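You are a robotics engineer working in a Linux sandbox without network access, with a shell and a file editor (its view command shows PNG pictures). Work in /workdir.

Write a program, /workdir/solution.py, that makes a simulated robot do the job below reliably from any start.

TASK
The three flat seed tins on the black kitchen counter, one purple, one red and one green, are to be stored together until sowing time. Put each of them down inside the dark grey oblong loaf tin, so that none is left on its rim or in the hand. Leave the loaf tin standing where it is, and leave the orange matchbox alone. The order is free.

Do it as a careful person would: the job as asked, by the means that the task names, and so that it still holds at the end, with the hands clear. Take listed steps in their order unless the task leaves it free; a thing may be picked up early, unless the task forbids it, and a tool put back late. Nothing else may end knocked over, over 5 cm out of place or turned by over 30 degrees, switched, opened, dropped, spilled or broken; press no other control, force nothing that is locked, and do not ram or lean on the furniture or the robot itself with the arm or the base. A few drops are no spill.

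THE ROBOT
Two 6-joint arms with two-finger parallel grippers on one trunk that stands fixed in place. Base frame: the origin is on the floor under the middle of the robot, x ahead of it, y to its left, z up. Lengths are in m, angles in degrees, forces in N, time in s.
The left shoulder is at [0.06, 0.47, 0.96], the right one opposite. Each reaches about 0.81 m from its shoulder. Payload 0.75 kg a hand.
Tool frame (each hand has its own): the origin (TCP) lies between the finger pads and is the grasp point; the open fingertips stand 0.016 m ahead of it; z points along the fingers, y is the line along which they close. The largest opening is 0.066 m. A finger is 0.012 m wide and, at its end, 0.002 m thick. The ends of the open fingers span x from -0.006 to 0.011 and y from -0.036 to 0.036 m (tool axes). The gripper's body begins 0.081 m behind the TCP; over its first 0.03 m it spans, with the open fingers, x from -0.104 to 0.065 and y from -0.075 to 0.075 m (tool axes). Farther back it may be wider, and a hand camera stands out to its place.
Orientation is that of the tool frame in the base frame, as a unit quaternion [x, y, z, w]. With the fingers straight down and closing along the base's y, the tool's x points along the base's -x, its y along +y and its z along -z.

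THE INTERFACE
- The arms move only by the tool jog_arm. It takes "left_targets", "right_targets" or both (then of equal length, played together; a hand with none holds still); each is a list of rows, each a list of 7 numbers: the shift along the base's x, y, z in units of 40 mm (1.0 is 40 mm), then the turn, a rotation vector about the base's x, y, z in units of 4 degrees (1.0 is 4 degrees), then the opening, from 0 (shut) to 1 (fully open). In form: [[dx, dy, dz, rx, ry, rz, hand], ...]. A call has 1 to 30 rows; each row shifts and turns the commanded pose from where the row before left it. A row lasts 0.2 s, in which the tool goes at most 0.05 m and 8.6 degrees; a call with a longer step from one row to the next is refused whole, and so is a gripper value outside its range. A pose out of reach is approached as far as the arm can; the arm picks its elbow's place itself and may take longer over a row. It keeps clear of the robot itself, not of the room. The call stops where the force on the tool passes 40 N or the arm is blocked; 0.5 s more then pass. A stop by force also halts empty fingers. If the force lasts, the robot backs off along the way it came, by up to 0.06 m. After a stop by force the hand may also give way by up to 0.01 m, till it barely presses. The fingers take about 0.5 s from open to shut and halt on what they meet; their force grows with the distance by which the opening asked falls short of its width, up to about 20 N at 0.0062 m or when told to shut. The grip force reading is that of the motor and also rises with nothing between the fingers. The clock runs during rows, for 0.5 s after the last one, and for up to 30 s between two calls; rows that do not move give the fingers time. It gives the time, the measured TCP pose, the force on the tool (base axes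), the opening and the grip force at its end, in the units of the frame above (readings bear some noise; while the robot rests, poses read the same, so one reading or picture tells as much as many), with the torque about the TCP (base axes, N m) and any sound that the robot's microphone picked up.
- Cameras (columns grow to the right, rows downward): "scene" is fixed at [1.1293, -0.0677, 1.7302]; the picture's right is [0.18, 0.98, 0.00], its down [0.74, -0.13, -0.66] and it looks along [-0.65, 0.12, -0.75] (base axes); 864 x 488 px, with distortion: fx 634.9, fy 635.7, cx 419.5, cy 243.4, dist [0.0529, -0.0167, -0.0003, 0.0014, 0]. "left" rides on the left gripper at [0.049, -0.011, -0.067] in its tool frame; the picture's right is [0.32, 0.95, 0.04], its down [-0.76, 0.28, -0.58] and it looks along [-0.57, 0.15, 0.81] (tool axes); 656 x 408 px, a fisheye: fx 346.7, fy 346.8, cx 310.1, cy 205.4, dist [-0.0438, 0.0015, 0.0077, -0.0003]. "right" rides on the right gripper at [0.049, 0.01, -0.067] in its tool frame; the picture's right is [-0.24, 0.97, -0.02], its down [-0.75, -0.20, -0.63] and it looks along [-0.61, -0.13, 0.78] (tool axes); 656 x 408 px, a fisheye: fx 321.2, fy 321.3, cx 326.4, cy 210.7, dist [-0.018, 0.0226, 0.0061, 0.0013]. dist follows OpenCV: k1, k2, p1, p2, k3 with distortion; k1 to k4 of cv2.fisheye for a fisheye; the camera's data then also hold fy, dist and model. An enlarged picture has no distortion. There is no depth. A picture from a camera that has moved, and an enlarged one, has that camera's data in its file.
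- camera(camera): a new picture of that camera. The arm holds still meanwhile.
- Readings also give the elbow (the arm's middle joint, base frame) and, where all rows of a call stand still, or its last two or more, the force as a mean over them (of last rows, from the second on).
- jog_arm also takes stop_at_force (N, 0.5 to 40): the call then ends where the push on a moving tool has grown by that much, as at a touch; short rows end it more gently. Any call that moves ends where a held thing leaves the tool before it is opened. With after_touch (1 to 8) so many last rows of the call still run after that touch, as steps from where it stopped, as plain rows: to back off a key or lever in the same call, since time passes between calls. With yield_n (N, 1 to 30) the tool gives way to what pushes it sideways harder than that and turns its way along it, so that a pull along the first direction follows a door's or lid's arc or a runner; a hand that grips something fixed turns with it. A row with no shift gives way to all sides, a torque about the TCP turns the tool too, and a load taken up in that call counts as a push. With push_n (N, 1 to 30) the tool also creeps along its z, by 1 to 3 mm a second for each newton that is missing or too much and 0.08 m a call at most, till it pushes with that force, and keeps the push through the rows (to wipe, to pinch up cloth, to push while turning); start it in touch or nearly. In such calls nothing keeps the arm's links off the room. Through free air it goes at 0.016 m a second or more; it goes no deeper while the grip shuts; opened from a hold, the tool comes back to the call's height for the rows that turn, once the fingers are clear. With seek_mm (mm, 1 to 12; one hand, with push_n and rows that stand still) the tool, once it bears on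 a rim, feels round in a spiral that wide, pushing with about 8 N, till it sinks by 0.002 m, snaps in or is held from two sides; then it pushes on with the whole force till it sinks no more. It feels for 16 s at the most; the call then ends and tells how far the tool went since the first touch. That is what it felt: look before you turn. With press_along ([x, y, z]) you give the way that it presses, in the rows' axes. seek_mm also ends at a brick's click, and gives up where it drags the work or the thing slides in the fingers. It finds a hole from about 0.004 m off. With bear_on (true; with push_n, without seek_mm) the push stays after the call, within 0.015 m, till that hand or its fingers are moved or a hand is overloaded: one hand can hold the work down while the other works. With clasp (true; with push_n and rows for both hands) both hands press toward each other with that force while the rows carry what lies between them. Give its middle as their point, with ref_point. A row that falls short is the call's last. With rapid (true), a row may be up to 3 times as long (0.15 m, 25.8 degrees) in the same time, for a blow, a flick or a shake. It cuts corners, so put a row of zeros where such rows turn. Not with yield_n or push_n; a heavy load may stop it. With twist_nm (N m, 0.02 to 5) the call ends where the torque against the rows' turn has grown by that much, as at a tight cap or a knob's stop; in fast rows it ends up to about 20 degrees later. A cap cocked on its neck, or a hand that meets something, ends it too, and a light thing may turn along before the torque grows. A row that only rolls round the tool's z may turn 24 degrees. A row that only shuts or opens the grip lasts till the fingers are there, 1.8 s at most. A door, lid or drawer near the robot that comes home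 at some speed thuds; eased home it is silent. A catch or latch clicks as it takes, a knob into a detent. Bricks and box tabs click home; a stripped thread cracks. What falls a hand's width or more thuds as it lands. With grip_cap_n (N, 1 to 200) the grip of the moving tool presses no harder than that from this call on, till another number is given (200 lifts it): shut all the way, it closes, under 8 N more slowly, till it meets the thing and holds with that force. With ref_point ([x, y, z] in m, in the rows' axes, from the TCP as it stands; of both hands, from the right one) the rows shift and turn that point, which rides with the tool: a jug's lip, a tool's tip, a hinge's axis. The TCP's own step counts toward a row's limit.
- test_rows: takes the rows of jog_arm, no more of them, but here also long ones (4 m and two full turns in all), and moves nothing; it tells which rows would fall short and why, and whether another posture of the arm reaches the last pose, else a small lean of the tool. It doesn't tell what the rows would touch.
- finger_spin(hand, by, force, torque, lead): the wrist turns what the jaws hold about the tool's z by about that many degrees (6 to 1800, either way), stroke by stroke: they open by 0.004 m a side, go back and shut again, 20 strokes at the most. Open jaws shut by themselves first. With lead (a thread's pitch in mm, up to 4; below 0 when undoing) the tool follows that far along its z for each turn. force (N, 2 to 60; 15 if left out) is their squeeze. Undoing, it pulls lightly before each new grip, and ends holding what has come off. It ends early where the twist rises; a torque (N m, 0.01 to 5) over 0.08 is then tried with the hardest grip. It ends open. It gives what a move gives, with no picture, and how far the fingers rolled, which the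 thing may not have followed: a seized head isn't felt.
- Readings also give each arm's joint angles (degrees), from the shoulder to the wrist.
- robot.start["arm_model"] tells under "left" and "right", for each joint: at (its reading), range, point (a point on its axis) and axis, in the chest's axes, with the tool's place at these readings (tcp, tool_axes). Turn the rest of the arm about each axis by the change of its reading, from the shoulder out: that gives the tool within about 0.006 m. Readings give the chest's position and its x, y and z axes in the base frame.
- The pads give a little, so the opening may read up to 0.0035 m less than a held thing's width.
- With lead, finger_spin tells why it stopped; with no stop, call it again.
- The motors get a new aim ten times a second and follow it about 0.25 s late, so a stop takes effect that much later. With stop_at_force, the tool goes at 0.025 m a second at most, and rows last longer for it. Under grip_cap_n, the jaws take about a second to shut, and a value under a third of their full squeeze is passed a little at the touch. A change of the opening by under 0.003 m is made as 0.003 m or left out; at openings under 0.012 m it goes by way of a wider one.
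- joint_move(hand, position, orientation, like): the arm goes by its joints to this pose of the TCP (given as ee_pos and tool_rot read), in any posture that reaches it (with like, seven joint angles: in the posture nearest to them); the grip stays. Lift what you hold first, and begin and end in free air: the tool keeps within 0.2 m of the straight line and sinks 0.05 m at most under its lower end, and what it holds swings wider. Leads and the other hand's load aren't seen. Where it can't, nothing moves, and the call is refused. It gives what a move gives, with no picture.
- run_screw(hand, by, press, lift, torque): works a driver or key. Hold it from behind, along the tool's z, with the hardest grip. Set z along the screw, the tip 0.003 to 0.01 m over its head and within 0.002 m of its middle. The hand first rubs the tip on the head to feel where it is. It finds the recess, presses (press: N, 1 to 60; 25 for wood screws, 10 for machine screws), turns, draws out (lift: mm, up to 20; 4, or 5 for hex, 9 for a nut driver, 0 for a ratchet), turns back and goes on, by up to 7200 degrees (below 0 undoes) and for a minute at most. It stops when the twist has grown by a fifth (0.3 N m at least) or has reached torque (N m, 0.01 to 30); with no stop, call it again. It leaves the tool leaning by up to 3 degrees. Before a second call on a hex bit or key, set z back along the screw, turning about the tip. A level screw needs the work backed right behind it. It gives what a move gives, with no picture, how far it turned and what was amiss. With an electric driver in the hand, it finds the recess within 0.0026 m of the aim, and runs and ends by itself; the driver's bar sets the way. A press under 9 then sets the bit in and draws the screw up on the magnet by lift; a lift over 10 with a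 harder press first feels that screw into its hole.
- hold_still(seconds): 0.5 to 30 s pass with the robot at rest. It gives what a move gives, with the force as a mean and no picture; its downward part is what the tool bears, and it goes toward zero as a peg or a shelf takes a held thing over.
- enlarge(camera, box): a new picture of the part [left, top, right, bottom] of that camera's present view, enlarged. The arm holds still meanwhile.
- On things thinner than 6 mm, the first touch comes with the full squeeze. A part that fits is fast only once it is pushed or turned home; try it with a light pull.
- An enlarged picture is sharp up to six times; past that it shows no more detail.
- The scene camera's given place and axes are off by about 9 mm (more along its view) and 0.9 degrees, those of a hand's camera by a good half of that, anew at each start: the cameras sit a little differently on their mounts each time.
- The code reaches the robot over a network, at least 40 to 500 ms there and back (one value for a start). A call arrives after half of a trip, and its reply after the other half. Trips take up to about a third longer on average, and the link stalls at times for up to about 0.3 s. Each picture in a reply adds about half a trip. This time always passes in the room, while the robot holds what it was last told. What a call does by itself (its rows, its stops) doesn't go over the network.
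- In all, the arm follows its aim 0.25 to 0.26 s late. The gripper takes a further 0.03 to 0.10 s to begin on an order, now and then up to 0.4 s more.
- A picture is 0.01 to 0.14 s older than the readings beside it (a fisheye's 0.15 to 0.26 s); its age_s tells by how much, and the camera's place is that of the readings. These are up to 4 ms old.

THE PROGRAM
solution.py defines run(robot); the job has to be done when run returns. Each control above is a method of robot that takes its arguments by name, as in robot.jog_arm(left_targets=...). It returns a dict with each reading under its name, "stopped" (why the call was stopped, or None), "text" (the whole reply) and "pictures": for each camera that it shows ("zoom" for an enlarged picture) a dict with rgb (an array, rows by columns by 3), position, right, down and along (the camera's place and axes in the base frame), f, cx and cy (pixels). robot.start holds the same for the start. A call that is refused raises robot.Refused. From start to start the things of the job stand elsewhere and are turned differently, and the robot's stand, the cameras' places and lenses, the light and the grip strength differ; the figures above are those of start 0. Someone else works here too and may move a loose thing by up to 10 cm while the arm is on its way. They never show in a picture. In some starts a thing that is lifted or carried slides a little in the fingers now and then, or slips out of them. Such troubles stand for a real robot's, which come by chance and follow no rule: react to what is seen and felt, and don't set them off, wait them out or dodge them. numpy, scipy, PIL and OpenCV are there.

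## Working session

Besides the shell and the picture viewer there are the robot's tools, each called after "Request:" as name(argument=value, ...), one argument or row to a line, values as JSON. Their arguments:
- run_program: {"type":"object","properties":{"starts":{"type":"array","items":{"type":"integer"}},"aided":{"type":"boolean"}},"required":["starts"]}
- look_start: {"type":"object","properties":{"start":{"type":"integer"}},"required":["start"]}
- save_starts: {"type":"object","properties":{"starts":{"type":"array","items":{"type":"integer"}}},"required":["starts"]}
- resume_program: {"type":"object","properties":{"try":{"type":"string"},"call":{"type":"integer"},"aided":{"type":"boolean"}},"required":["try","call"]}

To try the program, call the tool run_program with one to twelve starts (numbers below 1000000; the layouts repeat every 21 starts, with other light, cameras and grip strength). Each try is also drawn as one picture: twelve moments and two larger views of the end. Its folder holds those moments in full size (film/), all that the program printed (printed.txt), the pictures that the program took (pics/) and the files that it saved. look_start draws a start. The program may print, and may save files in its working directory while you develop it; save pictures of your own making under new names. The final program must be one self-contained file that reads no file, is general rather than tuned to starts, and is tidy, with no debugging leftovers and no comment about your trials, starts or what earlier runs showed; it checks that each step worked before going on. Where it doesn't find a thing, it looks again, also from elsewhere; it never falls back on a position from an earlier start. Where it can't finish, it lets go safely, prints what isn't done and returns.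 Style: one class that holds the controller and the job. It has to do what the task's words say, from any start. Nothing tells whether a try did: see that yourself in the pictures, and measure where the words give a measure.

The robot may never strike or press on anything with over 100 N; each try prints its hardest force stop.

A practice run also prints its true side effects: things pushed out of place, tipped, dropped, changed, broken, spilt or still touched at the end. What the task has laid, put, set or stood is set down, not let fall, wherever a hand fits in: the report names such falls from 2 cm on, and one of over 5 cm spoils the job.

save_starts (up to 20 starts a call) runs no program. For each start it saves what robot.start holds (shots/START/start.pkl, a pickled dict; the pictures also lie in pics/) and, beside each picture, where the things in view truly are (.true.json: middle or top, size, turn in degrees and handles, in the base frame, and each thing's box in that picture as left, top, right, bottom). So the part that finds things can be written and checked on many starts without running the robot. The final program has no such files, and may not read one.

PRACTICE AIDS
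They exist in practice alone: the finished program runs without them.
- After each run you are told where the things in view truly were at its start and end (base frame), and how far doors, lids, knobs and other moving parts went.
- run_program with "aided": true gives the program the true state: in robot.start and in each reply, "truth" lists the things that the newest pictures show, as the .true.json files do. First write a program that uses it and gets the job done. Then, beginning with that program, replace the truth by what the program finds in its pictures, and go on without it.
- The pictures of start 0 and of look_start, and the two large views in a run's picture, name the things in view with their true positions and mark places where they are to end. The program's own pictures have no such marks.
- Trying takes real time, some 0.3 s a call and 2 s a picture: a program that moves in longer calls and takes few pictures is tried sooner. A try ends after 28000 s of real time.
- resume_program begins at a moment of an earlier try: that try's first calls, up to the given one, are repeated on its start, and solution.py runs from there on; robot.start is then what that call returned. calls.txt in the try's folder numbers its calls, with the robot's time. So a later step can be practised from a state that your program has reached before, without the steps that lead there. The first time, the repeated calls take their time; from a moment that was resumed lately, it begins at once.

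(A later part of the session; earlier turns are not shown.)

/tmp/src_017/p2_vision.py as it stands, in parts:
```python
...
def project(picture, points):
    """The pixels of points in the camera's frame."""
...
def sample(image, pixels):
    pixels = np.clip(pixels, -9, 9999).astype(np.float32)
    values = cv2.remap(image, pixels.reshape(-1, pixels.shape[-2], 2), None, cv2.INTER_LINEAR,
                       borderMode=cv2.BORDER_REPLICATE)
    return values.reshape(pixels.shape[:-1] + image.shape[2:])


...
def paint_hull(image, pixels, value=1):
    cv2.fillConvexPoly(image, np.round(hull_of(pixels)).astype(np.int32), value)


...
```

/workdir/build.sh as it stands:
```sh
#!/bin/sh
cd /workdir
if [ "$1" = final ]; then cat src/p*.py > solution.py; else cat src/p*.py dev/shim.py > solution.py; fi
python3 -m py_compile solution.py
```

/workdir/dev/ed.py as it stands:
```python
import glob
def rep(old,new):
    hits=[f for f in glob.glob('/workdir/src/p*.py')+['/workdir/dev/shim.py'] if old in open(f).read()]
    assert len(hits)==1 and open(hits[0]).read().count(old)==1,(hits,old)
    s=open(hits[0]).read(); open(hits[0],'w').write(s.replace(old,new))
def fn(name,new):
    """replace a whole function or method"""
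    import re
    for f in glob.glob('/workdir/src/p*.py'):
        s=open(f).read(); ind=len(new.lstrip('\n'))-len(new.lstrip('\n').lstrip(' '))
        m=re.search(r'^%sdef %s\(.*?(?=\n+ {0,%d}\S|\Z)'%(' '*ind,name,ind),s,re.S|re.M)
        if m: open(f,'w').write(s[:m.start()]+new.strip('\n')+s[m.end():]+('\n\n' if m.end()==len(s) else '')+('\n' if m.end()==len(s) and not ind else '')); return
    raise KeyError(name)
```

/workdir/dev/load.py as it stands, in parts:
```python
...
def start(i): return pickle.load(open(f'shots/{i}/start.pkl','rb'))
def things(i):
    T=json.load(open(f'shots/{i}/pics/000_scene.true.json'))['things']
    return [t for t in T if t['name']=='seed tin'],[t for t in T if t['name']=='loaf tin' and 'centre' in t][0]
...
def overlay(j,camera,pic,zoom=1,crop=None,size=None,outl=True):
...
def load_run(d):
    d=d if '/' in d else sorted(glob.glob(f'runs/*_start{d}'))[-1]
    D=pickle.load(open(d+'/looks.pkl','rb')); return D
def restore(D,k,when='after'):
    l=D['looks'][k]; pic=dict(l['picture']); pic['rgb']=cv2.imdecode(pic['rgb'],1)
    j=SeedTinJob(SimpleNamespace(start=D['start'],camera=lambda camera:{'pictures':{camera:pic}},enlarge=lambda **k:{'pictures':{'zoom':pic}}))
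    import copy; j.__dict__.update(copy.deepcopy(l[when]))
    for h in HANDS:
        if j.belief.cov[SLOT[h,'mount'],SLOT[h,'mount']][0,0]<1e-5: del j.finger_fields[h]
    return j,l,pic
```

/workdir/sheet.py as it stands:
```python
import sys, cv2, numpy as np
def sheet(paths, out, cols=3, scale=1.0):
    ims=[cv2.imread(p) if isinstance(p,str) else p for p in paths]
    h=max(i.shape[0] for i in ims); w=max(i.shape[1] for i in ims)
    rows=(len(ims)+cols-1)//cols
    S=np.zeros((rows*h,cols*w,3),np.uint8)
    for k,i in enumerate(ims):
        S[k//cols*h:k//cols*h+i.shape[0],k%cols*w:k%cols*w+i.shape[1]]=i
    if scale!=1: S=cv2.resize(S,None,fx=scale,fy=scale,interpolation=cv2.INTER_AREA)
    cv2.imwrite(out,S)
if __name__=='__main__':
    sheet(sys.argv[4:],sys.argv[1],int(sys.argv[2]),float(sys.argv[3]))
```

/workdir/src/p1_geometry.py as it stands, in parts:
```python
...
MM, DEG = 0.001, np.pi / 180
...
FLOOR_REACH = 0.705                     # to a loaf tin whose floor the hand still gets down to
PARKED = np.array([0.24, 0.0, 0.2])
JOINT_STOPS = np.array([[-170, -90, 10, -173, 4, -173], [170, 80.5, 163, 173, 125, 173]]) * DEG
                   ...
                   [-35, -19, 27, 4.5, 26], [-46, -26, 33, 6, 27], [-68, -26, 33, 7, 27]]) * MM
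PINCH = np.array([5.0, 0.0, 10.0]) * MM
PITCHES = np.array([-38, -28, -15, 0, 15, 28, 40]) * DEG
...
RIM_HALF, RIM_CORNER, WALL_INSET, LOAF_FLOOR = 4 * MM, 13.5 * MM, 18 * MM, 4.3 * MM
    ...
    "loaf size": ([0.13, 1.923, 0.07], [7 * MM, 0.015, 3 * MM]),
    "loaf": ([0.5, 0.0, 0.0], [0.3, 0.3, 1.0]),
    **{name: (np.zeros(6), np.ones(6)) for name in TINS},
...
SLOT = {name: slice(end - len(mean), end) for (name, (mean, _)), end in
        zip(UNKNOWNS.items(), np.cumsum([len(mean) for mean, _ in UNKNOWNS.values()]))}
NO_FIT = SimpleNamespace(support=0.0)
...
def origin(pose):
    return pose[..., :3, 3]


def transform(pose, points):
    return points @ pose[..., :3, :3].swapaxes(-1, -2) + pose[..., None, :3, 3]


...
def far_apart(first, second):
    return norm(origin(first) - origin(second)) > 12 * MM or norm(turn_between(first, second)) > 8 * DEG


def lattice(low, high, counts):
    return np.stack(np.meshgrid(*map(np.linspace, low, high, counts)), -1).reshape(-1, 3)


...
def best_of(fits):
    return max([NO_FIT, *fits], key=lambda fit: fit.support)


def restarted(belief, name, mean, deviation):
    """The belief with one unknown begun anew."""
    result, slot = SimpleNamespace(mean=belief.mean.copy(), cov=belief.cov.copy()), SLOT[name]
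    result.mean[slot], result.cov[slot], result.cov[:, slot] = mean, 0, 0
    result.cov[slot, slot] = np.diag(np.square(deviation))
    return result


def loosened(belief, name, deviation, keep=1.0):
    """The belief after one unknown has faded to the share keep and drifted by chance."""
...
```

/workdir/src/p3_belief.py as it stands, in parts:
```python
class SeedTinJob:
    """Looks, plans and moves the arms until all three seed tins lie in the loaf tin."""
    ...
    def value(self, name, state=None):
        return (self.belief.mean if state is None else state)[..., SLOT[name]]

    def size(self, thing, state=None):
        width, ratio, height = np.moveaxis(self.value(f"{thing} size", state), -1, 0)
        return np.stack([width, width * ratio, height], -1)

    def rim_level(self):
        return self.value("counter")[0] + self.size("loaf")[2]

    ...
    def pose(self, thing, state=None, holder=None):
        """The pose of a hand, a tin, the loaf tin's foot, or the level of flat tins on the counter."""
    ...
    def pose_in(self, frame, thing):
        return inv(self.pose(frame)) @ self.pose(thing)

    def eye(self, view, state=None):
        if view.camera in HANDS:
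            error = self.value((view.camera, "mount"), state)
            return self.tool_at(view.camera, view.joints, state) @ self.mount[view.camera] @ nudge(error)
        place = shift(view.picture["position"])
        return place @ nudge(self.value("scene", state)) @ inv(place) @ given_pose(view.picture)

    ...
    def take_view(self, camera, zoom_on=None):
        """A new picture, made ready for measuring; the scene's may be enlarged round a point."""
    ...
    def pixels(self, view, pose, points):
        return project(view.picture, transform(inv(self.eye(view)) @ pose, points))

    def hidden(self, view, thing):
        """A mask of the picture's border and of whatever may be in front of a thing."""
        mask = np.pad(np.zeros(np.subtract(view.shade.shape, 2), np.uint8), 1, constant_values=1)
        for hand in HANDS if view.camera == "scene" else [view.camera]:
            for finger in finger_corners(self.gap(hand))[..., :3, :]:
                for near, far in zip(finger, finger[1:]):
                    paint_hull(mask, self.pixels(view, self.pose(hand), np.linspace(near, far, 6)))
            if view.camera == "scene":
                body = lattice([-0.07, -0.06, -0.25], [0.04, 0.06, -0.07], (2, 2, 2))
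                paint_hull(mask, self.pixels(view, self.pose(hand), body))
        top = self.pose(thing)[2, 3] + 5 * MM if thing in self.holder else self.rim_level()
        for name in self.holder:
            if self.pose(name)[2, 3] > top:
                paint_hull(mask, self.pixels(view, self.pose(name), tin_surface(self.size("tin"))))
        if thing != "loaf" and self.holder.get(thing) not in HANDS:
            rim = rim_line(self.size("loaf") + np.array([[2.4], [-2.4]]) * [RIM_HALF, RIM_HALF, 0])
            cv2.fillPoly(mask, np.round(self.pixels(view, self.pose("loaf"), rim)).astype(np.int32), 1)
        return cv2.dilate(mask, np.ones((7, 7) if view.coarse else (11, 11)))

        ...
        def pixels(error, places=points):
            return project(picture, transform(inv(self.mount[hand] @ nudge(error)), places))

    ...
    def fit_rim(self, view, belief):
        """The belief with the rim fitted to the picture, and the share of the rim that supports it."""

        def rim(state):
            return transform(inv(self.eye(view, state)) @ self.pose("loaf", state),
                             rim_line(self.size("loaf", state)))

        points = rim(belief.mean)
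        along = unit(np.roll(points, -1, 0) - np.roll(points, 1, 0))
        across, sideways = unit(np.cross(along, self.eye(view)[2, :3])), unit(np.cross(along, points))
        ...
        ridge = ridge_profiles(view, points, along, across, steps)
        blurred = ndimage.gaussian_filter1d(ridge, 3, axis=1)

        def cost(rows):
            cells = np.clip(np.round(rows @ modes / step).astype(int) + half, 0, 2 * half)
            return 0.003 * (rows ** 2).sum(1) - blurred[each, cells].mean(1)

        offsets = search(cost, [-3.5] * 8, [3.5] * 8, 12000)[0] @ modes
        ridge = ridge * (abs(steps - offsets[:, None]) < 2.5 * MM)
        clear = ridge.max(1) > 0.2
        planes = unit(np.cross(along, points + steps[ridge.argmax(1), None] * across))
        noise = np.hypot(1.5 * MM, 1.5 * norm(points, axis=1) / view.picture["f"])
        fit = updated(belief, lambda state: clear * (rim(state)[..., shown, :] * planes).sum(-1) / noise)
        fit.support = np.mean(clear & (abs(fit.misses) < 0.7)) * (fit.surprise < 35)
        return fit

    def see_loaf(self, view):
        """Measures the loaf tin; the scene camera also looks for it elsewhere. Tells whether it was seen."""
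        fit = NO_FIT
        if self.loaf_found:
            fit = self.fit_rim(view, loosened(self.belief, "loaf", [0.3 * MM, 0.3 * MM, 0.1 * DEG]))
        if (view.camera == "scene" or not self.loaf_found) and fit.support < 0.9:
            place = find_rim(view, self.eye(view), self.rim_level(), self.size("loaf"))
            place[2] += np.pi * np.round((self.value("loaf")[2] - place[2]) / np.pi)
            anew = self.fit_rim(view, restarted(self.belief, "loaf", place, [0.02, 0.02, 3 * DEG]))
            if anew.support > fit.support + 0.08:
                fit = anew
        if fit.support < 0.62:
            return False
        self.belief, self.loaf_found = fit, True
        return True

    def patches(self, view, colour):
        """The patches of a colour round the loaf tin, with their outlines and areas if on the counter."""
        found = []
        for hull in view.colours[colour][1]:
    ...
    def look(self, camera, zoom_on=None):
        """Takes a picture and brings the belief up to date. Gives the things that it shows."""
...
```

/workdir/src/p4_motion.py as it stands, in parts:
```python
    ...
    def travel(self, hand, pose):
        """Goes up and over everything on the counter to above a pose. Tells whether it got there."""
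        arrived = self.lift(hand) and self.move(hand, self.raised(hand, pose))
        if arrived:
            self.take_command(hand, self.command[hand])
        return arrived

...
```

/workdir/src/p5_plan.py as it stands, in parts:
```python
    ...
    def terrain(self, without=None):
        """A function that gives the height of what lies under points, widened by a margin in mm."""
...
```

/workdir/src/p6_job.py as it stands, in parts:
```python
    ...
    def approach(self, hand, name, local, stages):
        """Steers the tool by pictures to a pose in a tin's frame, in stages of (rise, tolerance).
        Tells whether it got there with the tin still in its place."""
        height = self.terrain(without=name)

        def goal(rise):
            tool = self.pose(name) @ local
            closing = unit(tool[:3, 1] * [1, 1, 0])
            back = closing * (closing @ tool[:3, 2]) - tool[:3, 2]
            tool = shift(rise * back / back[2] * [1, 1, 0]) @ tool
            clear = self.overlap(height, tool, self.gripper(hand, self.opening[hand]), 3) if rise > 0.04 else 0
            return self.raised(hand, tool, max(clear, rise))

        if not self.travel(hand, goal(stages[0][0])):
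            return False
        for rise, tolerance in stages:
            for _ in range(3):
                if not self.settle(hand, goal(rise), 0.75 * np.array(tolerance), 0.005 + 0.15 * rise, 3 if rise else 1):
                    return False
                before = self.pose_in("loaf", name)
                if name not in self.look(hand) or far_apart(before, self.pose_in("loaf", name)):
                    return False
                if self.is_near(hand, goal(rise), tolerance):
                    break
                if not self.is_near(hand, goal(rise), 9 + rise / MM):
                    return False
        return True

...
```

View /workdir/pics/a.png

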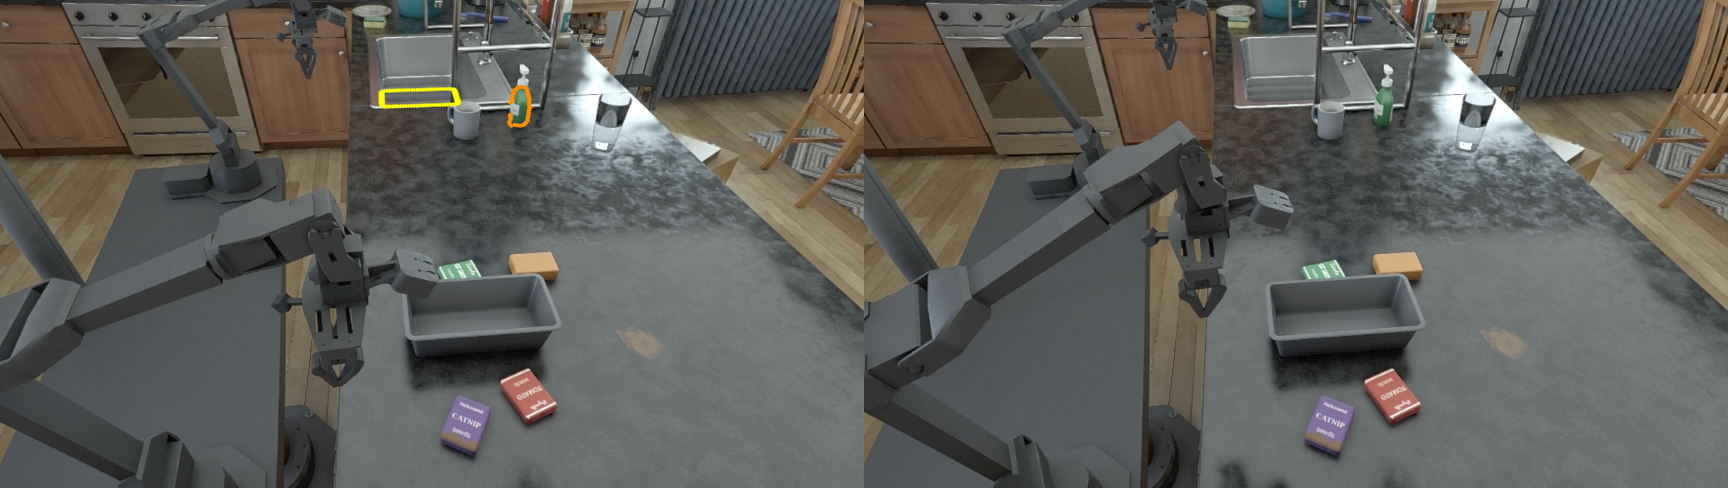

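```bash
cd /workdir && cat > /tmp/e4.py <<'EOF'
exec(open('/workdir/dev/ed.py').read())
rep('PARKED = np.array([0.24, 0.0, 0.2])','PARKED = np.array([0.14, 0.0, 0.18])')
fn('find_rim','''
def find_rims(view, eye, height, size, middle, reach):
    """The places (x, y, turn) of the brightest oblong rings on a level plane, within reach of middle."""
    cell = 2.5 * MM
    half = int((max(reach) + size[1] / 2) / cell)
    flat = lattice([-half * cell] * 2 + [0], [half * cell] * 2 + [0], (2 * half + 1,) * 2 + (1,))
    flat = flat.reshape(2 * half + 1, -1, 3)
    plan = sample(view.shade, project(view.picture, transform(inv(eye), flat + [*middle, height])))
    plan, allowed = cv2.GaussianBlur(plan, (0, 0), 0.7), np.all(abs(flat[..., :2]) < reach, -1)
    angles, scores = np.arange(0, 180, 2.5), []
    for angle in angles:
        warp = cv2.getRotationMatrix2D((half, half), angle, 1)
        turned = cv2.warpAffine(plan, warp, plan.shape, borderMode=cv2.BORDER_REPLICATE)
        lines, score = [], 0
        for axis, length in ((1, size[1]), (0, size[0])):
            rises = [np.tanh((turned - np.roll(turned, k, axis)) / 0.15) for k in (-3, 3)]
            ridge = 0.5 * np.minimum(*rises) + 0.25 * sum(rises)
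            lines.append(ndimage.uniform_filter1d(ridge, int(0.75 * length / cell) | 1, 1 - axis))
        for scale in np.arange(0.88, 1.13, 0.03):
            cells = np.round((scale * size[:2] / 2 - RIM_HALF) / cell).astype(int)
            sides = [np.roll(lines[k], way * cells[k], 1 - k) for k in (0, 1) for way in (-1, 1)]
            score = np.maximum(score, sum(sides) / 8 + np.minimum.reduce(sides) / 2)
        scores.append(cv2.warpAffine(score, warp, plan.shape, flags=cv2.WARP_INVERSE_MAP))
    best, turns, places = np.max(scores, 0) * allowed, angles[np.argmax(scores, 0)], []
    for _ in range(5):
        spot = np.unravel_index(best.argmax(), best.shape)
        places.append(np.r_[flat[spot][:2] + middle, turns[spot] * DEG, best[spot]])
        best[norm(flat - flat[spot], axis=-1) < 0.06] = 0
    return places
''')
EOF
python3 /tmp/e4.py; cat > dev/t_rims.py <<'EOF'
exec(open('dev/load.py').read())
np.set_printoptions(precision=2)
def one(i):
    if isinstance(i,str):
        D=load_run(i); j,l,pic=restore(D,0,'before'); lf=things(int(i.split('start')[1])%21)[1]
    else:
        s=start(i); j=SeedTinJob(SimpleNamespace(start=s,camera=lambda camera:s)); T,lf=things(i%21)
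    v=j.take_view('scene'); t=time.time(); P=find_rims(v,j.eye(v),j.rim_level(),j.size('loaf'),[.55,0],[.3,.6]); R=[]
    for p in P:
        f=j.fit_rim(v,restarted(j.belief,'loaf',p[:3],[.02,.02,3*DEG])); q=j.value('loaf',f.mean) if f is not NO_FIT else p
        R.append((norm(q[:2]-lf['centre'][:2])<.05 and abs((q[2]/DEG-lf['yaw'])%180-90)<4,p[3],f.support))
    return i,np.array(R),time.time()-t
if __name__=='__main__':
    from multiprocessing import Pool
    cv2.setNumThreads(1)
    ids=sorted(int(d.split('/')[1]) for d in glob.glob('shots/*'))+['runs/021_start64']
    out=Pool(2).map(one,ids); pickle.dump(out,open('/tmp/rims.pkl','wb'))
    for i,R,t in out:
        ok=R[:,0]>0
        if not ok[0] or R[0,2]<.9 or R[~ok,2].max()>.66 or R[0,1]<1.4*R[1,1]: print(i,R.T.ravel(),round(t,1))
    print(len(out),np.percentile([R[R[:,0]==0,2].max() for i,R,t in out],[50,90,100]))
EOF
OMP_NUM_THREADS=1 OPENBLAS_NUM_THREADS=1 python3 dev/t_rims.py
```

```text
1 [1.   0.   1.   0.   0.   0.96 0.26 0.23 0.2  0.18 1.   0.84 0.91 0.   0.84] 2.1
2 [1.   1.   0.   1.   0.   0.87 0.22 0.19 0.19 0.18 1.   0.84 0.76 0.87 0.71] 2.2
3 [1.   1.   0.   0.   0.   0.96 0.23 0.17 0.17 0.17 1.   0.74 0.53 0.6  0.7 ] 2.1
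4 [1.   1.   0.   0.   0.   0.96 0.19 0.18 0.18 0.17 1.   0.88 0.72 0.67 0.78] 2.0
5 [1.   0.   0.   0.   0.   0.9  0.26 0.26 0.24 0.21 0.99 0.83 0.   0.   0.  ] 1.7
6 [1.   0.   0.   0.   0.   0.46 0.26 0.21 0.17 0.17 1.   0.79 0.71 0.7  0.68] 1.8
7 [1.   0.   1.   0.   0.   0.96 0.18 0.15 0.14 0.14 1.   0.7  0.84 0.73 0.65] 2.0
8 [1.   1.   0.   0.   0.   0.99 0.3  0.26 0.22 0.21 0.97 0.86 0.74 0.6  0.83] 1.8
9 [1.   1.   1.   0.   0.   0.87 0.16 0.16 0.14 0.13 1.   0.76 0.74 0.52 0.83] 1.4
11 [1.   0.   0.   0.   0.   0.57 0.22 0.15 0.14 0.14 0.99 0.46 0.48 0.65 0.77] 1.6
12 [1.   0.   0.   0.   0.   0.78 0.17 0.16 0.16 0.16 1.   0.   0.   0.   0.74] 1.3
13 [1.   1.   1.   0.   0.   0.76 0.18 0.17 0.15 0.14 1.   0.82 0.85 0.   0.73] 2.2
14 [1.   1.   1.   0.   0.   0.85 0.19 0.19 0.18 0.15 1.   0.81 0.79 0.66 0.55] 2.2
15 [1.   0.   0.   0.   0.   0.63 0.19 0.19 0.17 0.16 1.   0.63 0.86 0.74 0.71] 2.2
16 [1.   0.   0.   0.   0.   0.73 0.21 0.18 0.17 0.17 1.   0.62 0.7  0.58 0.73] 2.0
17 [1.   0.   0.   0.   0.   0.84 0.24 0.19 0.17 0.16 1.   0.61 0.78 0.58 0.78] 1.9
18 [1.   0.   0.   0.   1.   0.87 0.25 0.19 0.17 0.16 1.   0.63 0.64 0.68 0.89] 1.8
19 [1.   0.   0.   0.   0.   0.84 0.17 0.16 0.15 0.15 1.   0.73 0.79 0.85 0.8 ] 1.9
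20 [1.   0.   0.   0.   0.   0.72 0.2  0.2  0.17 0.14 1.   0.8  0.78 0.74 0.83] 1.8
21 [1.   0.   0.   1.   0.   0.62 0.21 0.18 0.15 0.14 1.   0.8  0.77 0.93 0.89] 1.8
22 [1.   0.   0.   0.   0.   0.59 0.22 0.18 0.17 0.15 1.   0.48 0.62 0.9  0.67] 1.6
23 [1.   0.   0.   0.   0.   0.75 0.19 0.18 0.18 0.18 1.   0.49 0.56 0.91 0.  ] 1.5
24 [1.   1.   0.   0.   0.   0.94 0.27 0.17 0.15 0.15 1.   0.77 0.63 0.52 0.95] 1.5
25 [1.   0.   0.   0.   0.   0.63 0.23 0.22 0.21 0.16 1.   0.73 0.65 0.46 0.49] 1.5
26 [1.   1.   1.   0.   0.   0.87 0.18 0.17 0.17 0.14 1.   0.79 0.78 0.7  0.71] 1.5
28 [1.   0.   0.   0.   0.   0.88 0.25 0.21 0.19 0.16 1.   0.87 0.   0.78 0.93] 1.7
29 [1.   0.   0.   1.   0.   0.66 0.33 0.31 0.26 0.23 0.96 0.82 0.74 0.88 0.79] 1.8
30 [1.   0.   0.   0.   0.   0.99 0.26 0.24 0.18 0.18 0.99 0.72 0.72 0.   0.  ] 2.0
31 [1.   1.   0.   0.   0.   1.   0.3  0.24 0.21 0.2  0.98 0.88 0.78 0.77 0.68] 2.0
33 [1.   1.   0.   1.   0.   0.87 0.3  0.27 0.24 0.23 0.98 0.85 0.8  0.85 0.68] 2.0
34 [1.   0.   0.   0.   0.   0.67 0.19 0.18 0.18 0.15 0.99 0.   0.84 0.   0.84] 2.0
35 [1.   0.   0.   0.   0.   0.63 0.19 0.17 0.17 0.15 1.   0.74 0.71 0.59 0.62] 1.4
36 [1.   1.   0.   0.   0.   0.95 0.22 0.22 0.2  0.19 1.   0.89 0.75 0.77 0.85] 1.4
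39 [1.   1.   0.   0.   0.   0.93 0.21 0.17 0.14 0.13 1.   0.78 0.73 0.   0.66] 1.4
40 [1.   0.   0.   0.   0.   0.85 0.18 0.18 0.17 0.17 1.   0.   0.83 0.68 0.65] 1.5
42 [1.   0.   1.   0.   0.   0.91 0.24 0.22 0.14 0.14 0.99 0.74 0.76 0.   0.7 ] 1.7
43 [1.   0.   0.   0.   0.   0.9  0.28 0.28 0.2  0.2  1.   0.86 0.77 0.66 0.91] 2.0
44 [1.   0.   0.   0.   0.   0.94 0.19 0.18 0.18 0.16 1.   0.84 0.72 0.84 0.75] 2.0
45 [1.   0.   0.   0.   0.   0.94 0.26 0.24 0.24 0.22 1.   0.74 0.85 0.   0.85] 2.0
46 [1.   0.   1.   0.   0.   0.93 0.23 0.2  0.19 0.19 1.   0.86 0.83 0.84 0.83] 2.0
48 [1.   0.   0.   0.   0.   0.95 0.23 0.2  0.19 0.19 1.   0.79 0.75 0.7  0.83] 1.6
49 [1.   0.   0.   1.   0.   0.93 0.15 0.15 0.14 0.14 1.   0.8  0.   0.87 0.72] 1.6
51 [1.   1.   0.   0.   0.   0.84 0.24 0.2  0.16 0.15 0.99 0.81 0.59 0.7  0.64] 1.5
52 [1.   0.   0.   0.   0.   0.74 0.2  0.2  0.18 0.16 1.   0.97 0.74 0.92 0.77] 1.5
54 [1.   0.   0.   0.   0.   0.71 0.16 0.16 0.15 0.15 1.   0.72 0.68 0.63 0.68] 1.5
55 [1.   0.   0.   0.   0.   0.56 0.23 0.16 0.16 0.14 0.99 0.79 0.92 0.77 0.75] 1.6
56 [1.   0.   1.   0.   1.   0.99 0.18 0.18 0.18 0.18 1.   0.58 0.85 0.74 0.83] 1.7
57 [1.   1.   0.   0.   0.   0.95 0.2  0.19 0.19 0.18 1.   0.82 0.65 0.65 0.73] 1.5
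58 [1.   1.   0.   0.   0.   0.94 0.18 0.15 0.15 0.14 0.99 0.82 0.7  0.75 0.97] 1.5
59 [1.   0.   0.   0.   0.   0.65 0.21 0.2  0.19 0.17 0.99 0.85 0.88 0.   0.75] 1.9
60 [1.   0.   0.   0.   0.   0.89 0.19 0.18 0.18 0.17 1.   0.55 0.78 0.51 0.54] 2.1
61 [1.   0.   0.   0.   0.   0.48 0.22 0.18 0.16 0.16 1.   0.6  0.73 0.87 0.86] 2.0
62 [1.   0.   0.   0.   0.   0.95 0.21 0.2  0.2  0.19 0.98 0.78 0.74 0.   0.59] 1.9
63 [1.   0.   0.   0.   0.   0.68 0.19 0.16 0.13 0.13 0.98 0.78 0.45 0.54 0.84] 1.9
64 [1.   0.   0.   0.   0.   0.51 0.21 0.19 0.16 0.16 1.   0.57 0.58 0.7  0.73] 1.4
65 [1.   1.   0.   0.   0.   0.78 0.25 0.18 0.17 0.16 0.99 0.76 0.   0.77 0.76] 1.4
66 [1.   0.   0.   0.   0.   0.77 0.27 0.27 0.23 0.18 1.   0.72 0.88 0.87 0.73] 1.4
67 [1.   0.   0.   0.   0.   0.92 0.18 0.18 0.17 0.17 1.   0.68 0.73 0.87 0.53] 1.4
68 [1.   0.   0.   0.   0.   0.83 0.17 0.17 0.14 0.14 0.96 0.83 0.66 0.59 0.72] 1.3
69 [1.   0.   0.   0.   0.   0.97 0.22 0.21 0.2  0.19 1.   0.79 0.92 0.89 0.81] 1.4
70 [1.   0.   0.   0.   0.   0.93 0.28 0.17 0.17 0.16 1.   0.59 0.43 0.67 0.84] 1.3
71 [1.   0.   0.   1.   0.   0.98 0.26 0.25 0.2  0.18 1.   0.91 0.8  0.88 0.9 ] 1.5
72 [1.   0.   0.   0.   0.   0.43 0.17 0.17 0.16 0.16 1.   0.71 0.68 0.82 0.96] 1.9
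73 [1.   1.   0.   1.   0.   0.92 0.28 0.2  0.2  0.19 1.   0.8  0.66 0.82 0.64] 2.0
74 [1.   1.   0.   0.   0.   0.98 0.28 0.22 0.2  0.19 1.   0.9  0.75 0.85 0.82] 1.9
75 [1.   0.   0.   1.   0.   0.97 0.31 0.21 0.2  0.17 1.   0.84 0.75 0.88 0.66] 2.0
76 [1.   0.   0.   0.   0.   0.92 0.27 0.21 0.2  0.2  1.   0.79 0.94 0.   0.82] 1.8
77 [1.   0.   0.   0.   0.   0.98 0.21 0.19 0.19 0.16 1.   0.76 0.79 0.79 0.79] 1.6
78 [1.   1.   0.   0.   0.   0.81 0.19 0.18 0.15 0.14 1.   0.85 0.68 0.61 0.73] 1.4
79 [1.   0.   0.   0.   0.   0.92 0.18 0.17 0.16 0.15 1.   0.56 0.68 0.56 0.46] 1.6
80 [1.   0.   1.   0.   0.   0.52 0.23 0.21 0.2  0.17 0.99 0.   0.9  0.79 0.94] 1.7
81 [1.   1.   0.   0.   0.   0.9  0.27 0.21 0.2  0.18 1.   0.83 0.77 0.64 0.61] 1.6
82 [1.   1.   0.   0.   0.   0.79 0.24 0.18 0.16 0.16 1.   0.76 0.82 0.9  0.57] 1.3
83 [1.   0.   0.   0.   0.   0.91 0.25 0.22 0.14 0.13 1.   0.96 0.86 0.73 0.79] 1.5
85 [1.   0.   0.   0.   0.   0.88 0.19 0.18 0.16 0.14 0.99 0.64 0.8  0.64 0.65] 1.5
86 [1.   0.   0.   0.   0.   0.42 0.27 0.16 0.15 0.14 0.97 0.78 0.71 0.91 0.81] 1.3
87 [1.   1.   1.   0.   0.   0.91 0.29 0.18 0.18 0.17 1.   0.83 0.78 0.73 0.68] 1.4
88 [1.   0.   0.   0.   0.   0.61 0.28 0.2  0.18 0.17 1.   0.64 0.57 0.57 0.67] 1.5
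89 [1.   0.   0.   1.   0.   0.96 0.21 0.21 0.2  0.17 1.   0.67 0.82 0.88 0.82] 1.4
90 [1.   0.   0.   0.   0.   0.93 0.32 0.22 0.21 0.2  1.   0.83 0.73 0.8  0.78] 1.4
91 [1.   0.   0.   1.   0.   0.85 0.17 0.15 0.15 0.14 1.   0.67 0.74 0.83 0.77] 1.5
92 [1.   1.   0.   0.   0.   0.89 0.2  0.19 0.18 0.17 0.96 0.92 0.84 0.54 0.8 ] 1.6
93 [1.   1.   0.   0.   0.   0.8  0.16 0.15 0.15 0.15 0.96 0.8  0.67 0.48 0.63] 1.6
95 [1.   0.   0.   0.   0.   0.6  0.22 0.22 0.21 0.17 1.   0.68 0.86 0.   0.68] 1.4
96 [1.   1.   0.   0.   0.   0.44 0.21 0.15 0.14 0.14 0.95 0.91 0.73 0.   0.74] 1.3
97 [1.   1.   0.   0.   0.   0.96 0.27 0.23 0.19 0.19 1.   0.78 0.8  0.76 0.69] 1.4
98 [1.   1.   0.   0.   0.   0.61 0.23 0.21 0.19 0.19 1.   0.89 0.78 0.78 0.79] 1.5
99 [1.   0.   0.   0.   0.   0.54 0.28 0.22 0.19 0.18 0.98 0.87 0.57 0.65 0.61] 1.3
runs/021_start64 [1.   0.   0.   0.   0.   0.42 0.19 0.16 0.16 0.16 0.91 0.53 0.69 0.7  0.5 ] 1.5
101 [0.79 0.91 0.97]
```

```bash
cd /workdir && cat dev/t_moved.py; cat > /tmp/e5.py <<'EOF'
exec(open('/workdir/dev/ed.py').read())
rep('''        fit.support = np.mean(clear & (abs(fit.misses) < 0.7)) * (fit.surprise < 35)
''','''        fit.support = np.mean(clear & (abs(fit.misses) < 0.7)) * (fit.surprise < 35)
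        fit.dbg = (ridge.max(1) * (abs(fit.misses) < 0.7), shown, ridge0)
''')
rep('''        ridge = ridge * (abs(steps - offsets[:, None]) < 2.5 * MM)
''','''        ridge0 = ridge.mean(); ridge = ridge * (abs(steps - offsets[:, None]) < 2.5 * MM)
''')
EOF
cp -r src /tmp/src_before_dbg; python3 /tmp/e5.py; cat > dev/t_rims2.py <<'EOF'
exec(open('dev/load.py').read())
np.set_printoptions(precision=2)
def one(i):
    R=[]
    if isinstance(i,str):
        D=load_run(i); rng=np.random.default_rng(1)
        for k,l in enumerate(D['looks'][:1 if i.endswith('64') else 99]):
            j,l,pic=restore(D,k,'before'); v=j.take_view(l['camera'],l['zoom_on']); kind='hand' if l['camera']!='scene' else 'scene' if v.coarse else 'zoom'
            if k:
                f=j.fit_rim(v,loosened(j.belief,'loaf',[.3*MM,.3*MM,.1*DEG]))
                if f is NO_FIT: continue
                R.append((i,k,kind,True,0,f.support,f.dbg))
            if kind=='hand':
                a=rng.uniform(0,7); p=j.value('loaf')+np.r_[np.cos(a),np.sin(a),0]*rng.uniform(.03,.1); b=loosened(j.belief,'loaf',[.3*MM,.3*MM,.1*DEG]); b.mean[SLOT['loaf']]=p; j.belief=b
                f=j.fit_rim(v,b)
                if f is not NO_FIT: R.append((i,k,kind,False,0,f.support,f.dbg))
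            elif kind=='zoom' or k==0:
                tr=l['after']['belief'].mean[SLOT['loaf']] if k else np.r_[things(int(i.split('start')[1])%21)[1]['centre'][:2],0]
                for p in find_rims(v,j.eye(v),j.rim_level(),j.size('loaf'),*((tr[:2],[.15,.15]) if k else ([.55,0],[.3,.7])))[:3]:
                    f=j.fit_rim(v,restarted(j.belief,'loaf',p[:3],[.02,.02,3*DEG] if not k else [.004,.004,1.5*DEG]))
                    if f is not NO_FIT: R.append((i,k,kind+' anew',norm(p[:2]-tr[:2])<(.012 if k else .05),p[3],f.support,f.dbg))
    else:
        s=start(i); j=SeedTinJob(SimpleNamespace(start=s,camera=lambda camera:s)); T,lf=things(i%21)
        v=j.take_view('scene')
        for n,p in enumerate(find_rims(v,j.eye(v),j.rim_level(),j.size('loaf'),[.55,0],[.3,.7])[:3]):
            f=j.fit_rim(v,restarted(j.belief,'loaf',p[:3],[.02,.02,3*DEG]))
            if f is not NO_FIT and (n==0 or norm(j.value('loaf',f.mean)[:2]-first)>.02): R.append((i,0,'first',n==0,p[3],f.support,f.dbg))
            if n==0: first=j.value('loaf',f.mean)[:2]; assert norm(first-lf['centre'][:2])<.06,i
    return R
if __name__=='__main__':
    from multiprocessing import Pool
    cv2.setNumThreads(1)
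    ids=list(range(100))+sorted(glob.glob('runs/021*')+glob.glob('runs/019*'))
    out=sum(Pool(2).map(one,ids,1),[]); pickle.dump(out,open('/tmp/rims.pkl','wb'))
EOF
time OMP_NUM_THREADS=1 OPENBLAS_NUM_THREADS=1 python3 dev/t_rims2.py; cp /tmp/src_before_dbg/* src/; cat > /tmp/an.py <<'EOF'
import pickle,numpy as np
np.set_printoptions(precision=2,suppress=True,linewidth=200)
O=pickle.load(open('/tmp/rims.pkl','rb'))
for kind in ('first','scene anew','scene','zoom','zoom anew','hand'):
  for t in (True,False):
    S=[o for o in O if o[2]==kind and o[3]==t]
    if not S: continue
    q=[0,2,10,50] if t else [100,98,90,50]
    print(kind,t,len(S),'ring',np.percentile([o[4] for o in S],q),'sup',np.percentile([o[5] for o in S],q),'mean',np.percentile([o[6][0].mean() for o in S],q),'p25',np.percentile([np.percentile(o[6][0],25) for o in S],q),'ramp',np.percentile([np.interp(o[6][0],[.2,.5],[0,1]).mean() for o in S],q))
for o in O:
    if str(o[0]).endswith('t64'): print(o[:6],o[6][0].mean())
EOF
python3 /tmp/an.py
```

```text
# shifts the believed place of tins (as if they had been moved) and sees whether one look puts it right
exec(open('dev/load.py').read())
import collections
R=np.random.default_rng(int(sys.argv[1])); tab=collections.defaultdict(lambda:[0,0,0]); bad=[]
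for d in sorted(sum([glob.glob(g) for g in sys.argv[2:]],[])):
    if d.endswith('017_start33'): continue
    D=load_run(d)
    for k in range(1,len(D['looks'])):
        l=D['looks'][k]; names=[n for n in TINS if n in l['seen'] and l['before']['holder'].get(n)=='counter' and l['after']['holder'].get(n)=='counter']
        if not names: continue
        j,l,pic=restore(D,k,'before'); o,_,_=restore(D,k,'after')
        if l['camera'] in j.finger_fields: continue
        by={}
        for n in names:
            ax=R.integers(2); s=R.choice([4,7,10,15,20,30,45]); by[n]=(ax,s)
            j.belief.mean[SLOT[n]][:2]=o.belief.mean[SLOT[n]][:2]+o.pose(n)[:2,ax]*s*MM*R.choice([-1,1]); j.belief.mean[SLOT[n]][3]=o.belief.mean[SLOT[n]][3]
        seen=j.look(l['camera'],l['zoom_on'])
        for n in names:
            e=norm(origin(inv(j.pose(l['camera'] if l['camera'] in HANDS else 'loaf'))@j.pose(n))-origin(inv(o.pose(l['camera'] if l['camera'] in HANDS else 'loaf'))@o.pose(n)))/MM
            r=2 if n not in seen else 0 if e<3.5 else 1
            tab[(l['camera']=='scene',)+by[n]][r]+=1
            if r==1 and by[n][1]>=7: bad.append((d[5:],k,n,by[n],round(e)))
for k in sorted(tab): print('scene' if k[0] else 'hand','xy'[k[1]],k[2],'right/false/unseen',tab[k])
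print(str(bad).replace('np.int64',''))
first True 100 ring [0.42 0.44 0.57 0.87] sup [0.95 0.96 0.98 1.  ] mean [0.53 0.64 0.68 0.78] p25 [0.49 0.55 0.62 0.75] ramp [0.89 0.93 0.97 1.  ]
first False 164 ring [0.45 0.33 0.28 0.21] sup [0.97 0.93 0.9  0.77] mean [0.69 0.67 0.62 0.48] p25 [0.69 0.52 0.43 0.23] ramp [0.88 0.85 0.79 0.63]
scene anew True 20 ring [0.42 0.44 0.63 0.85] sup [0.92 0.94 0.98 1.  ] mean [0.63 0.64 0.69 0.76] p25 [0.56 0.57 0.63 0.73] ramp [0.9  0.92 0.98 0.99]
scene anew False 30 ring [0.31 0.31 0.29 0.22] sup [0.93 0.93 0.91 0.78] mean [0.62 0.62 0.59 0.49] p25 [0.49 0.46 0.37 0.24] ramp [0.85 0.81 0.75 0.65]
scene True 87 ring [0. 0. 0. 0.] sup [0.61 0.88 0.98 1.  ] mean [0.41 0.6  0.69 0.79] p25 [0.   0.39 0.62 0.76] ramp [0.6  0.87 0.98 1.  ]
zoom True 171 ring [0. 0. 0. 0.] sup [0.89 0.92 0.96 1.  ] mean [0.57 0.66 0.71 0.81] p25 [0.51 0.55 0.62 0.79] ramp [0.89 0.9  0.95 1.  ]
zoom anew True 167 ring [0.15 0.21 0.28 0.57] sup [0.85 0.92 0.96 1.  ] mean [0.58 0.63 0.72 0.81] p25 [0.52 0.54 0.62 0.79] ramp [0.84 0.91 0.96 1.  ]
zoom anew False 343 ring [0.44 0.29 0.24 0.17] sup [0.95 0.85 0.78 0.61] mean [0.81 0.66 0.57 0.41] p25 [0.85 0.46 0.27 0.13] ramp [0.93 0.77 0.72 0.49]
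hand True 224 ring [0. 0. 0. 0.] sup [0.38 0.77 0.89 1.  ] mean [0.31 0.48 0.61 0.73] p25 [0.   0.3  0.48 0.65] ramp [0.38 0.72 0.85 0.98]
hand False 150 ring [0. 0. 0. 0.] sup [0.89 0.79 0.65 0.47] mean [0.58 0.46 0.34 0.21] p25 [0.3  0.29 0.15 0.06] ramp [0.73 0.68 0.47 0.23]
('runs/021_start64', 0, 'scene anew', np.True_, np.float64(0.4158167541027069), np.float64(0.9239130434782609)) 0.6333346417281364
('runs/021_start64', 0, 'scene anew', np.False_, np.float64(0.2693575322628021), np.float64(0.6304347826086957)) 0.3901675848381384
('runs/021_start64', 0, 'scene anew', np.False_, np.float64(0.23150122165679932), np.float64(0.6521739130434783)) 0.3231274150400711
real	3m15.839s
user	6m0.637s
sys	0m16.084s
```

```bash
cd /workdir && cat > /tmp/e6.py <<'EOF'
exec(open('/workdir/dev/ed.py').read())
rep('''    half = int((max(reach) + size[1] / 2) / cell)
''','''    half = int((norm(reach) + 0.62 * size[1]) / cell)
''')
rep('''    for _ in range(5):
        spot = np.unravel_index(best.argmax(), best.shape)
        places.append(np.r_[flat[spot][:2] + middle, turns[spot] * DEG, best[spot]])
''','''    faintest = max(0.6 * best.max(), 0.15)
    while best.max() > faintest and len(places) < 4:
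        spot = np.unravel_index(best.argmax(), best.shape)
        places.append(np.r_[flat[spot][:2] + middle, turns[spot] * DEG])
''')
rep('''fit.support = np.mean(clear & (abs(fit.misses) < 0.7)) * (fit.surprise < 35)''','''fit.support = np.mean(ridge.max(1) * (abs(fit.misses) < 0.7)) * (fit.surprise < 35) - 0.002 * fit.surprise''')
rep('''"""The belief with the rim fitted to the picture, and the share of the rim that supports it."""''','''"""The belief with the rim fitted to the picture. Its support tells how plainly the rim shows."""''')
fn('see_loaf','''
    def see_loaf(self, view):
        """Measures the loaf tin; the scene camera also looks for it nearby. Tells whether it was seen."""
        fit, last = NO_FIT, self.value("loaf")
        if self.loaf_found:
            fit = self.fit_rim(view, loosened(self.belief, "loaf", [0.3 * MM, 0.3 * MM, 0.1 * DEG]))
        if view.camera == "scene" or not self.loaf_found:
            reach, spread = ([0.13, 0.13], 5 * MM) if self.loaf_found else ([0.3, 0.65], 15 * MM)
            places = find_rims(view, self.eye(view), self.rim_level(), self.size("loaf"), last[:2], reach)
            places = [place + [0, 0, np.pi * np.round((last[2] - place[2]) / np.pi)] for place in places]
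            anew = best_of(self.fit_rim(view, restarted(self.belief, "loaf", place, [spread, spread, 3 * DEG]))
                           for place in places)
            if anew.support > max(fit.support + 0.07, 0.5):
                fit = anew
        if fit.support < 0.42:
            return False
        self.belief, self.loaf_found = fit, True
        return True
''')
rep('''"loaf": ([0.5, 0.0, 0.0],''','''"loaf": ([0.55, 0.0, 0.0],''')
rep('''                body = lattice([-0.07, -0.06, -0.25], [0.04, 0.06, -0.07], (2, 2, 2))
                paint_hull(mask, self.pixels(view, self.pose(hand), body))
''','''                for corners in (BODY, BRACKET):
                    paint_hull(mask, self.pixels(view, self.pose(hand), lattice(*corners, (2, 2, 2))))
''')
rep('''PINCH = np.array''','''BODY = np.array([[-70, -60, -250], [40, 60, -70]]) * MM
BRACKET = np.array([[-104, -24, -125], [-40, 24, -86]]) * MM
PINCH = np.array''')
rep('''        height = self.terrain(without=name)

        def goal(rise):''','''        height, planned = self.terrain(without=name), self.pose_in("loaf", name)

        def goal(rise):''')
rep('''        if not self.travel(hand, goal(stages[0][0])):
            return False
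''','''        arrived = self.travel(hand, goal(stages[0][0]))
        self.see_loaf(self.take_view("scene"))
        if not arrived or far_apart(planned, self.pose_in("loaf", name)):
            return False
''')
rep('''                before = self.pose_in("loaf", name)
                if name not in self.look(hand) or far_apart(before, self.pose_in("loaf", name)):''','''                if name not in self.look(hand) or far_apart(planned, self.pose_in("loaf", name)):''')
rep('''Tells whether it got there with the tin still in its place."""''','''Tells whether it got there with the tin and the loaf tin still in their places."""''')
EOF
python3 /tmp/e6.py; ./build.sh; cat > dev/t_rims3.py <<'EOF'
# see_loaf end to end, with and without a displaced belief
exec(open('dev/load.py').read())
import collections
def one(i):
    R=[]
    if isinstance(i,str):
        D=load_run(i); rng=np.random.default_rng(len(D['looks']))
        for k,l in enumerate(D['looks']):
            if k==0 or 'loaf' not in l['seen'] or l['camera']!='scene' and k%2: continue
            j,l,pic=restore(D,k,'before'); v=j.take_view(l['camera'],l['zoom_on']); kind='hand' if l['camera']!='scene' else 'scene' if v.coarse else 'zoom'
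            o=restore(D,k,'after')[0]; tr=inv(o.eye(v))@o.pose('loaf'); b=j.belief
            for d in (0,rng.choice([8,15,30,60,100])):
                a=rng.uniform(0,7); j.belief=SimpleNamespace(mean=b.mean.copy(),cov=b.cov); j.belief.mean[SLOT['loaf']]+=np.r_[np.cos(a),np.sin(a),rng.normal()*2]*d*MM
                t=time.time(); r=j.see_loaf(v); e=norm(origin(inv(tr)@inv(j.eye(v))@j.pose('loaf'))[:2])/MM
                R.append((kind,int(d),2 if not r else int(e>5),i[5:],k,round(e),time.time()-t))
    else:
        s=start(i); j=SeedTinJob(SimpleNamespace(start=s,camera=lambda camera:s)); T,lf=things(i%21); t=time.time()
        r=j.see_loaf(j.take_view('scene')); e=norm(j.value('loaf')[:2]-lf['centre'][:2])/MM; R.append(('first',0,2 if not r else int(e>45),i,0,round(e),time.time()-t))
    return R
if __name__=='__main__':
    from multiprocessing import Pool
    cv2.setNumThreads(1)
    ids=list(range(100))+[d for d in sorted(sum([glob.glob(g) for g in sys.argv[1:]],[])) if not d.endswith('021_start64')]
    out=sum(Pool(2).map(one,ids,1),[]); tab=collections.defaultdict(lambda:[0,0,0,0])
    for o in out: tab[o[:2]][o[2]]+=1; tab[o[:2]][3]=max(tab[o[:2]][3],round(o[6],1))
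    for k in sorted(tab): print(k,'right/false/unseen/time',tab[k])
    print([o[:6] for o in out if o[2]==1 or o[2]==2 and (o[1]==0 or o[0]!='hand')])
EOF
time OMP_NUM_THREADS=1 OPENBLAS_NUM_THREADS=1 python3 dev/t_rims3.py 'runs/021*' 'runs/019*'
```

```text
('first', 0) right/false/unseen/time [100, 0, 0, 2.6]
('hand', 0) right/false/unseen/time [77, 1, 4, 0]
('hand', 8) right/false/unseen/time [8, 3, 5, 0]
('hand', 15) right/false/unseen/time [3, 2, 11, 0]
('hand', 30) right/false/unseen/time [1, 1, 12, 0]
('hand', 60) right/false/unseen/time [0, 0, 20, 0]
('hand', 100) right/false/unseen/time [0, 0, 16, 0]
('scene', 0) right/false/unseen/time [86, 1, 0, 0.4]
('scene', 8) right/false/unseen/time [27, 0, 0, 0.4]
('scene', 15) right/false/unseen/time [10, 1, 0, 0.3]
('scene', 30) right/false/unseen/time [11, 0, 0, 0.3]
('scene', 60) right/false/unseen/time [20, 0, 0, 0.3]
('scene', 100) right/false/unseen/time [18, 0, 0, 0.3]
('zoom', 0) right/false/unseen/time [171, 0, 0, 0.4]
('zoom', 8) right/false/unseen/time [38, 0, 0, 0.4]
('zoom', 15) right/false/unseen/time [21, 0, 0, 0.3]
('zoom', 30) right/false/unseen/time [38, 0, 0, 0.4]
('zoom', 60) right/false/unseen/time [39, 0, 0, 0.3]
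('zoom', 100) right/false/unseen/time [33, 0, 2, 0.4]
[('hand', 0, 2, '019_start42', 14, 3), ('hand', 8, 1, '019_start46', 24, 7), ('hand', 15, 1, '019_start47', 22, 14), ('hand', 0, 2, '019_start47', 28, 5), ('hand', 0, 1, '019_start48', 28, 29), ('hand', 15, 1, '019_start58', 34, 16), ('scene', 0, 1, '019_start59', 24, 30), ('scene', 15, 1, '019_start59', 24, 30), ('hand', 30, 1, '019_start61', 14, 25), ('hand', 0, 2, '019_start61', 26, 5), ('zoom', 100, 2, '021_start51', 37, 100), ('hand', 8, 1, '021_start66', 2, 10), ('zoom', 100, 2, '021_start66', 8, 100), ('hand', 0, 2, '021_start66', 14, 1), ('hand', 8, 1, '021_start66', 18, 8)]
real	3m37.294s
user	6m43.693s
sys	0m14.752s
```

```bash
cd /workdir && grep -A1 'look 2[3-6] ' runs/019_start59/log.txt | cut -c1-170; grep -A1 'look 2[78] ' runs/019_start48/log.txt | cut -c1-170;  python3 - <<'EOF'
exec(open('dev/load.py').read())
D=load_run('runs/019_start59'); j,l,pic=restore(D,24,'before'); a=overlay(j,'scene',pic,2.5,'loaf',(656,500)); j,l,pic=restore(D,24,'before')
o=j.fit_rim
def f(*a): r=o(*a); print(r.support,len(getattr(r,'misses',[]))); return r
j.fit_rim=f; j.see_loaf(j.take_view('scene')); b=overlay(j,'scene',pic,2.5,'loaf',(656,500))
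sheet([a,b],'pics/a.png',2,1)
EOF
```

```text
 look 23 #63 right  ['green', 'loaf', 'purple', 'red'] p/71/52/1 p/71/37/0 g/57/37/8 g/44/35/3 g/57/35/2 g/44/28/1 r/63/60/2 r/61/59/2 L/51/0.73/1 t0.3
      err loaf 5.8 -3.4 1.5 -0.3 size -1.5 -0.3 -0.6 | p -7.6 1.0 -0.7 tilt 0 4 | r -6.8 2.0 0.2 tilt 0 0 | g -5.0 1.1 -0.6 tilt 0 1 | tin 56.5 77.1 18.4
 look 24 #64 scene  ['green', 'loaf', 'purple', 'red'] L/63/0.68/1 L/86/0.71/1 r/78/76/0 r/78/76/0 g/48/47/0 g/48/34/0 p/43/41/1 p/43/29/0 t1.6
      err loaf 4.5 -3.5 1.5 -0.2 size -1.7 -0.3 -0.5 | p -7.2 1.1 -1.2 tilt 0 6 | r -5.7 2.0 0.2 tilt 0 0 | g -5.0 1.2 -0.5 tilt 0 1 | tin 56.5 77.1 18.4
--
 look 25 #66 right  ['loaf', 'purple', 'red'] r/76/75/1 r/75/74/1 p/43/40/1 p/43/30/1 L/31/0.87/1 t0.1
      err loaf 4.5 -3.9 1.4 -0.2 size -1.6 -0.3 -0.6 | p -7.1 1.1 -1.4 tilt 0 5 | r -5.8 2.4 0.2 tilt 0 0 | tin 56.6 77.2 18.3
--
 look 26 #70 right  ['red'] r/37/34/0 r/34/31/0 L/0/0.0/0 t0.1
      err loaf 4.3 -3.8 1.2 -0.2 size -1.6 -0.3 -0.5 | r -5.8 2.4 0.2 tilt 0 0 | tin 56.6 77.2 18.3
 look 27 #71 scene  ['green', 'loaf', 'purple', 'red'] L/87/1.0/0 r/75/73/0 r/74/71/0 r/75/51/0 r/74/49/0 p/35/32/0 p/35/23/0 g/69/66/0 g/70/67/0 t0.3
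      err loaf -3.2 0.3 4.2 -0.6 size -2.3 -1.0 -0.7 | p 0.8 0.8 0.4 tilt 0 0 | g 1.2 -0.8 -0.5 tilt 0 0 | r 0.9 0.7 0.4 tilt 0 0 | tin 56.7 77.2 19.1
--
 look 28 #74 left  ['green', 'loaf'] g/58/57/1 g/41/27/0 r/39/0/0 r/34/0/0 r/39/0/0 r/34/0/0 L/41/0.93/0 t0.6
      err loaf -0.9 0.3 4.3 -0.5 size -2.3 -1.0 -0.8 | g 1.3 -0.9 -0.5 tilt 0 0 | tin 56.6 77.2 19.0
0.4487662159523274 63
0.5711933738886311 51
0.5044955279356492 66
```

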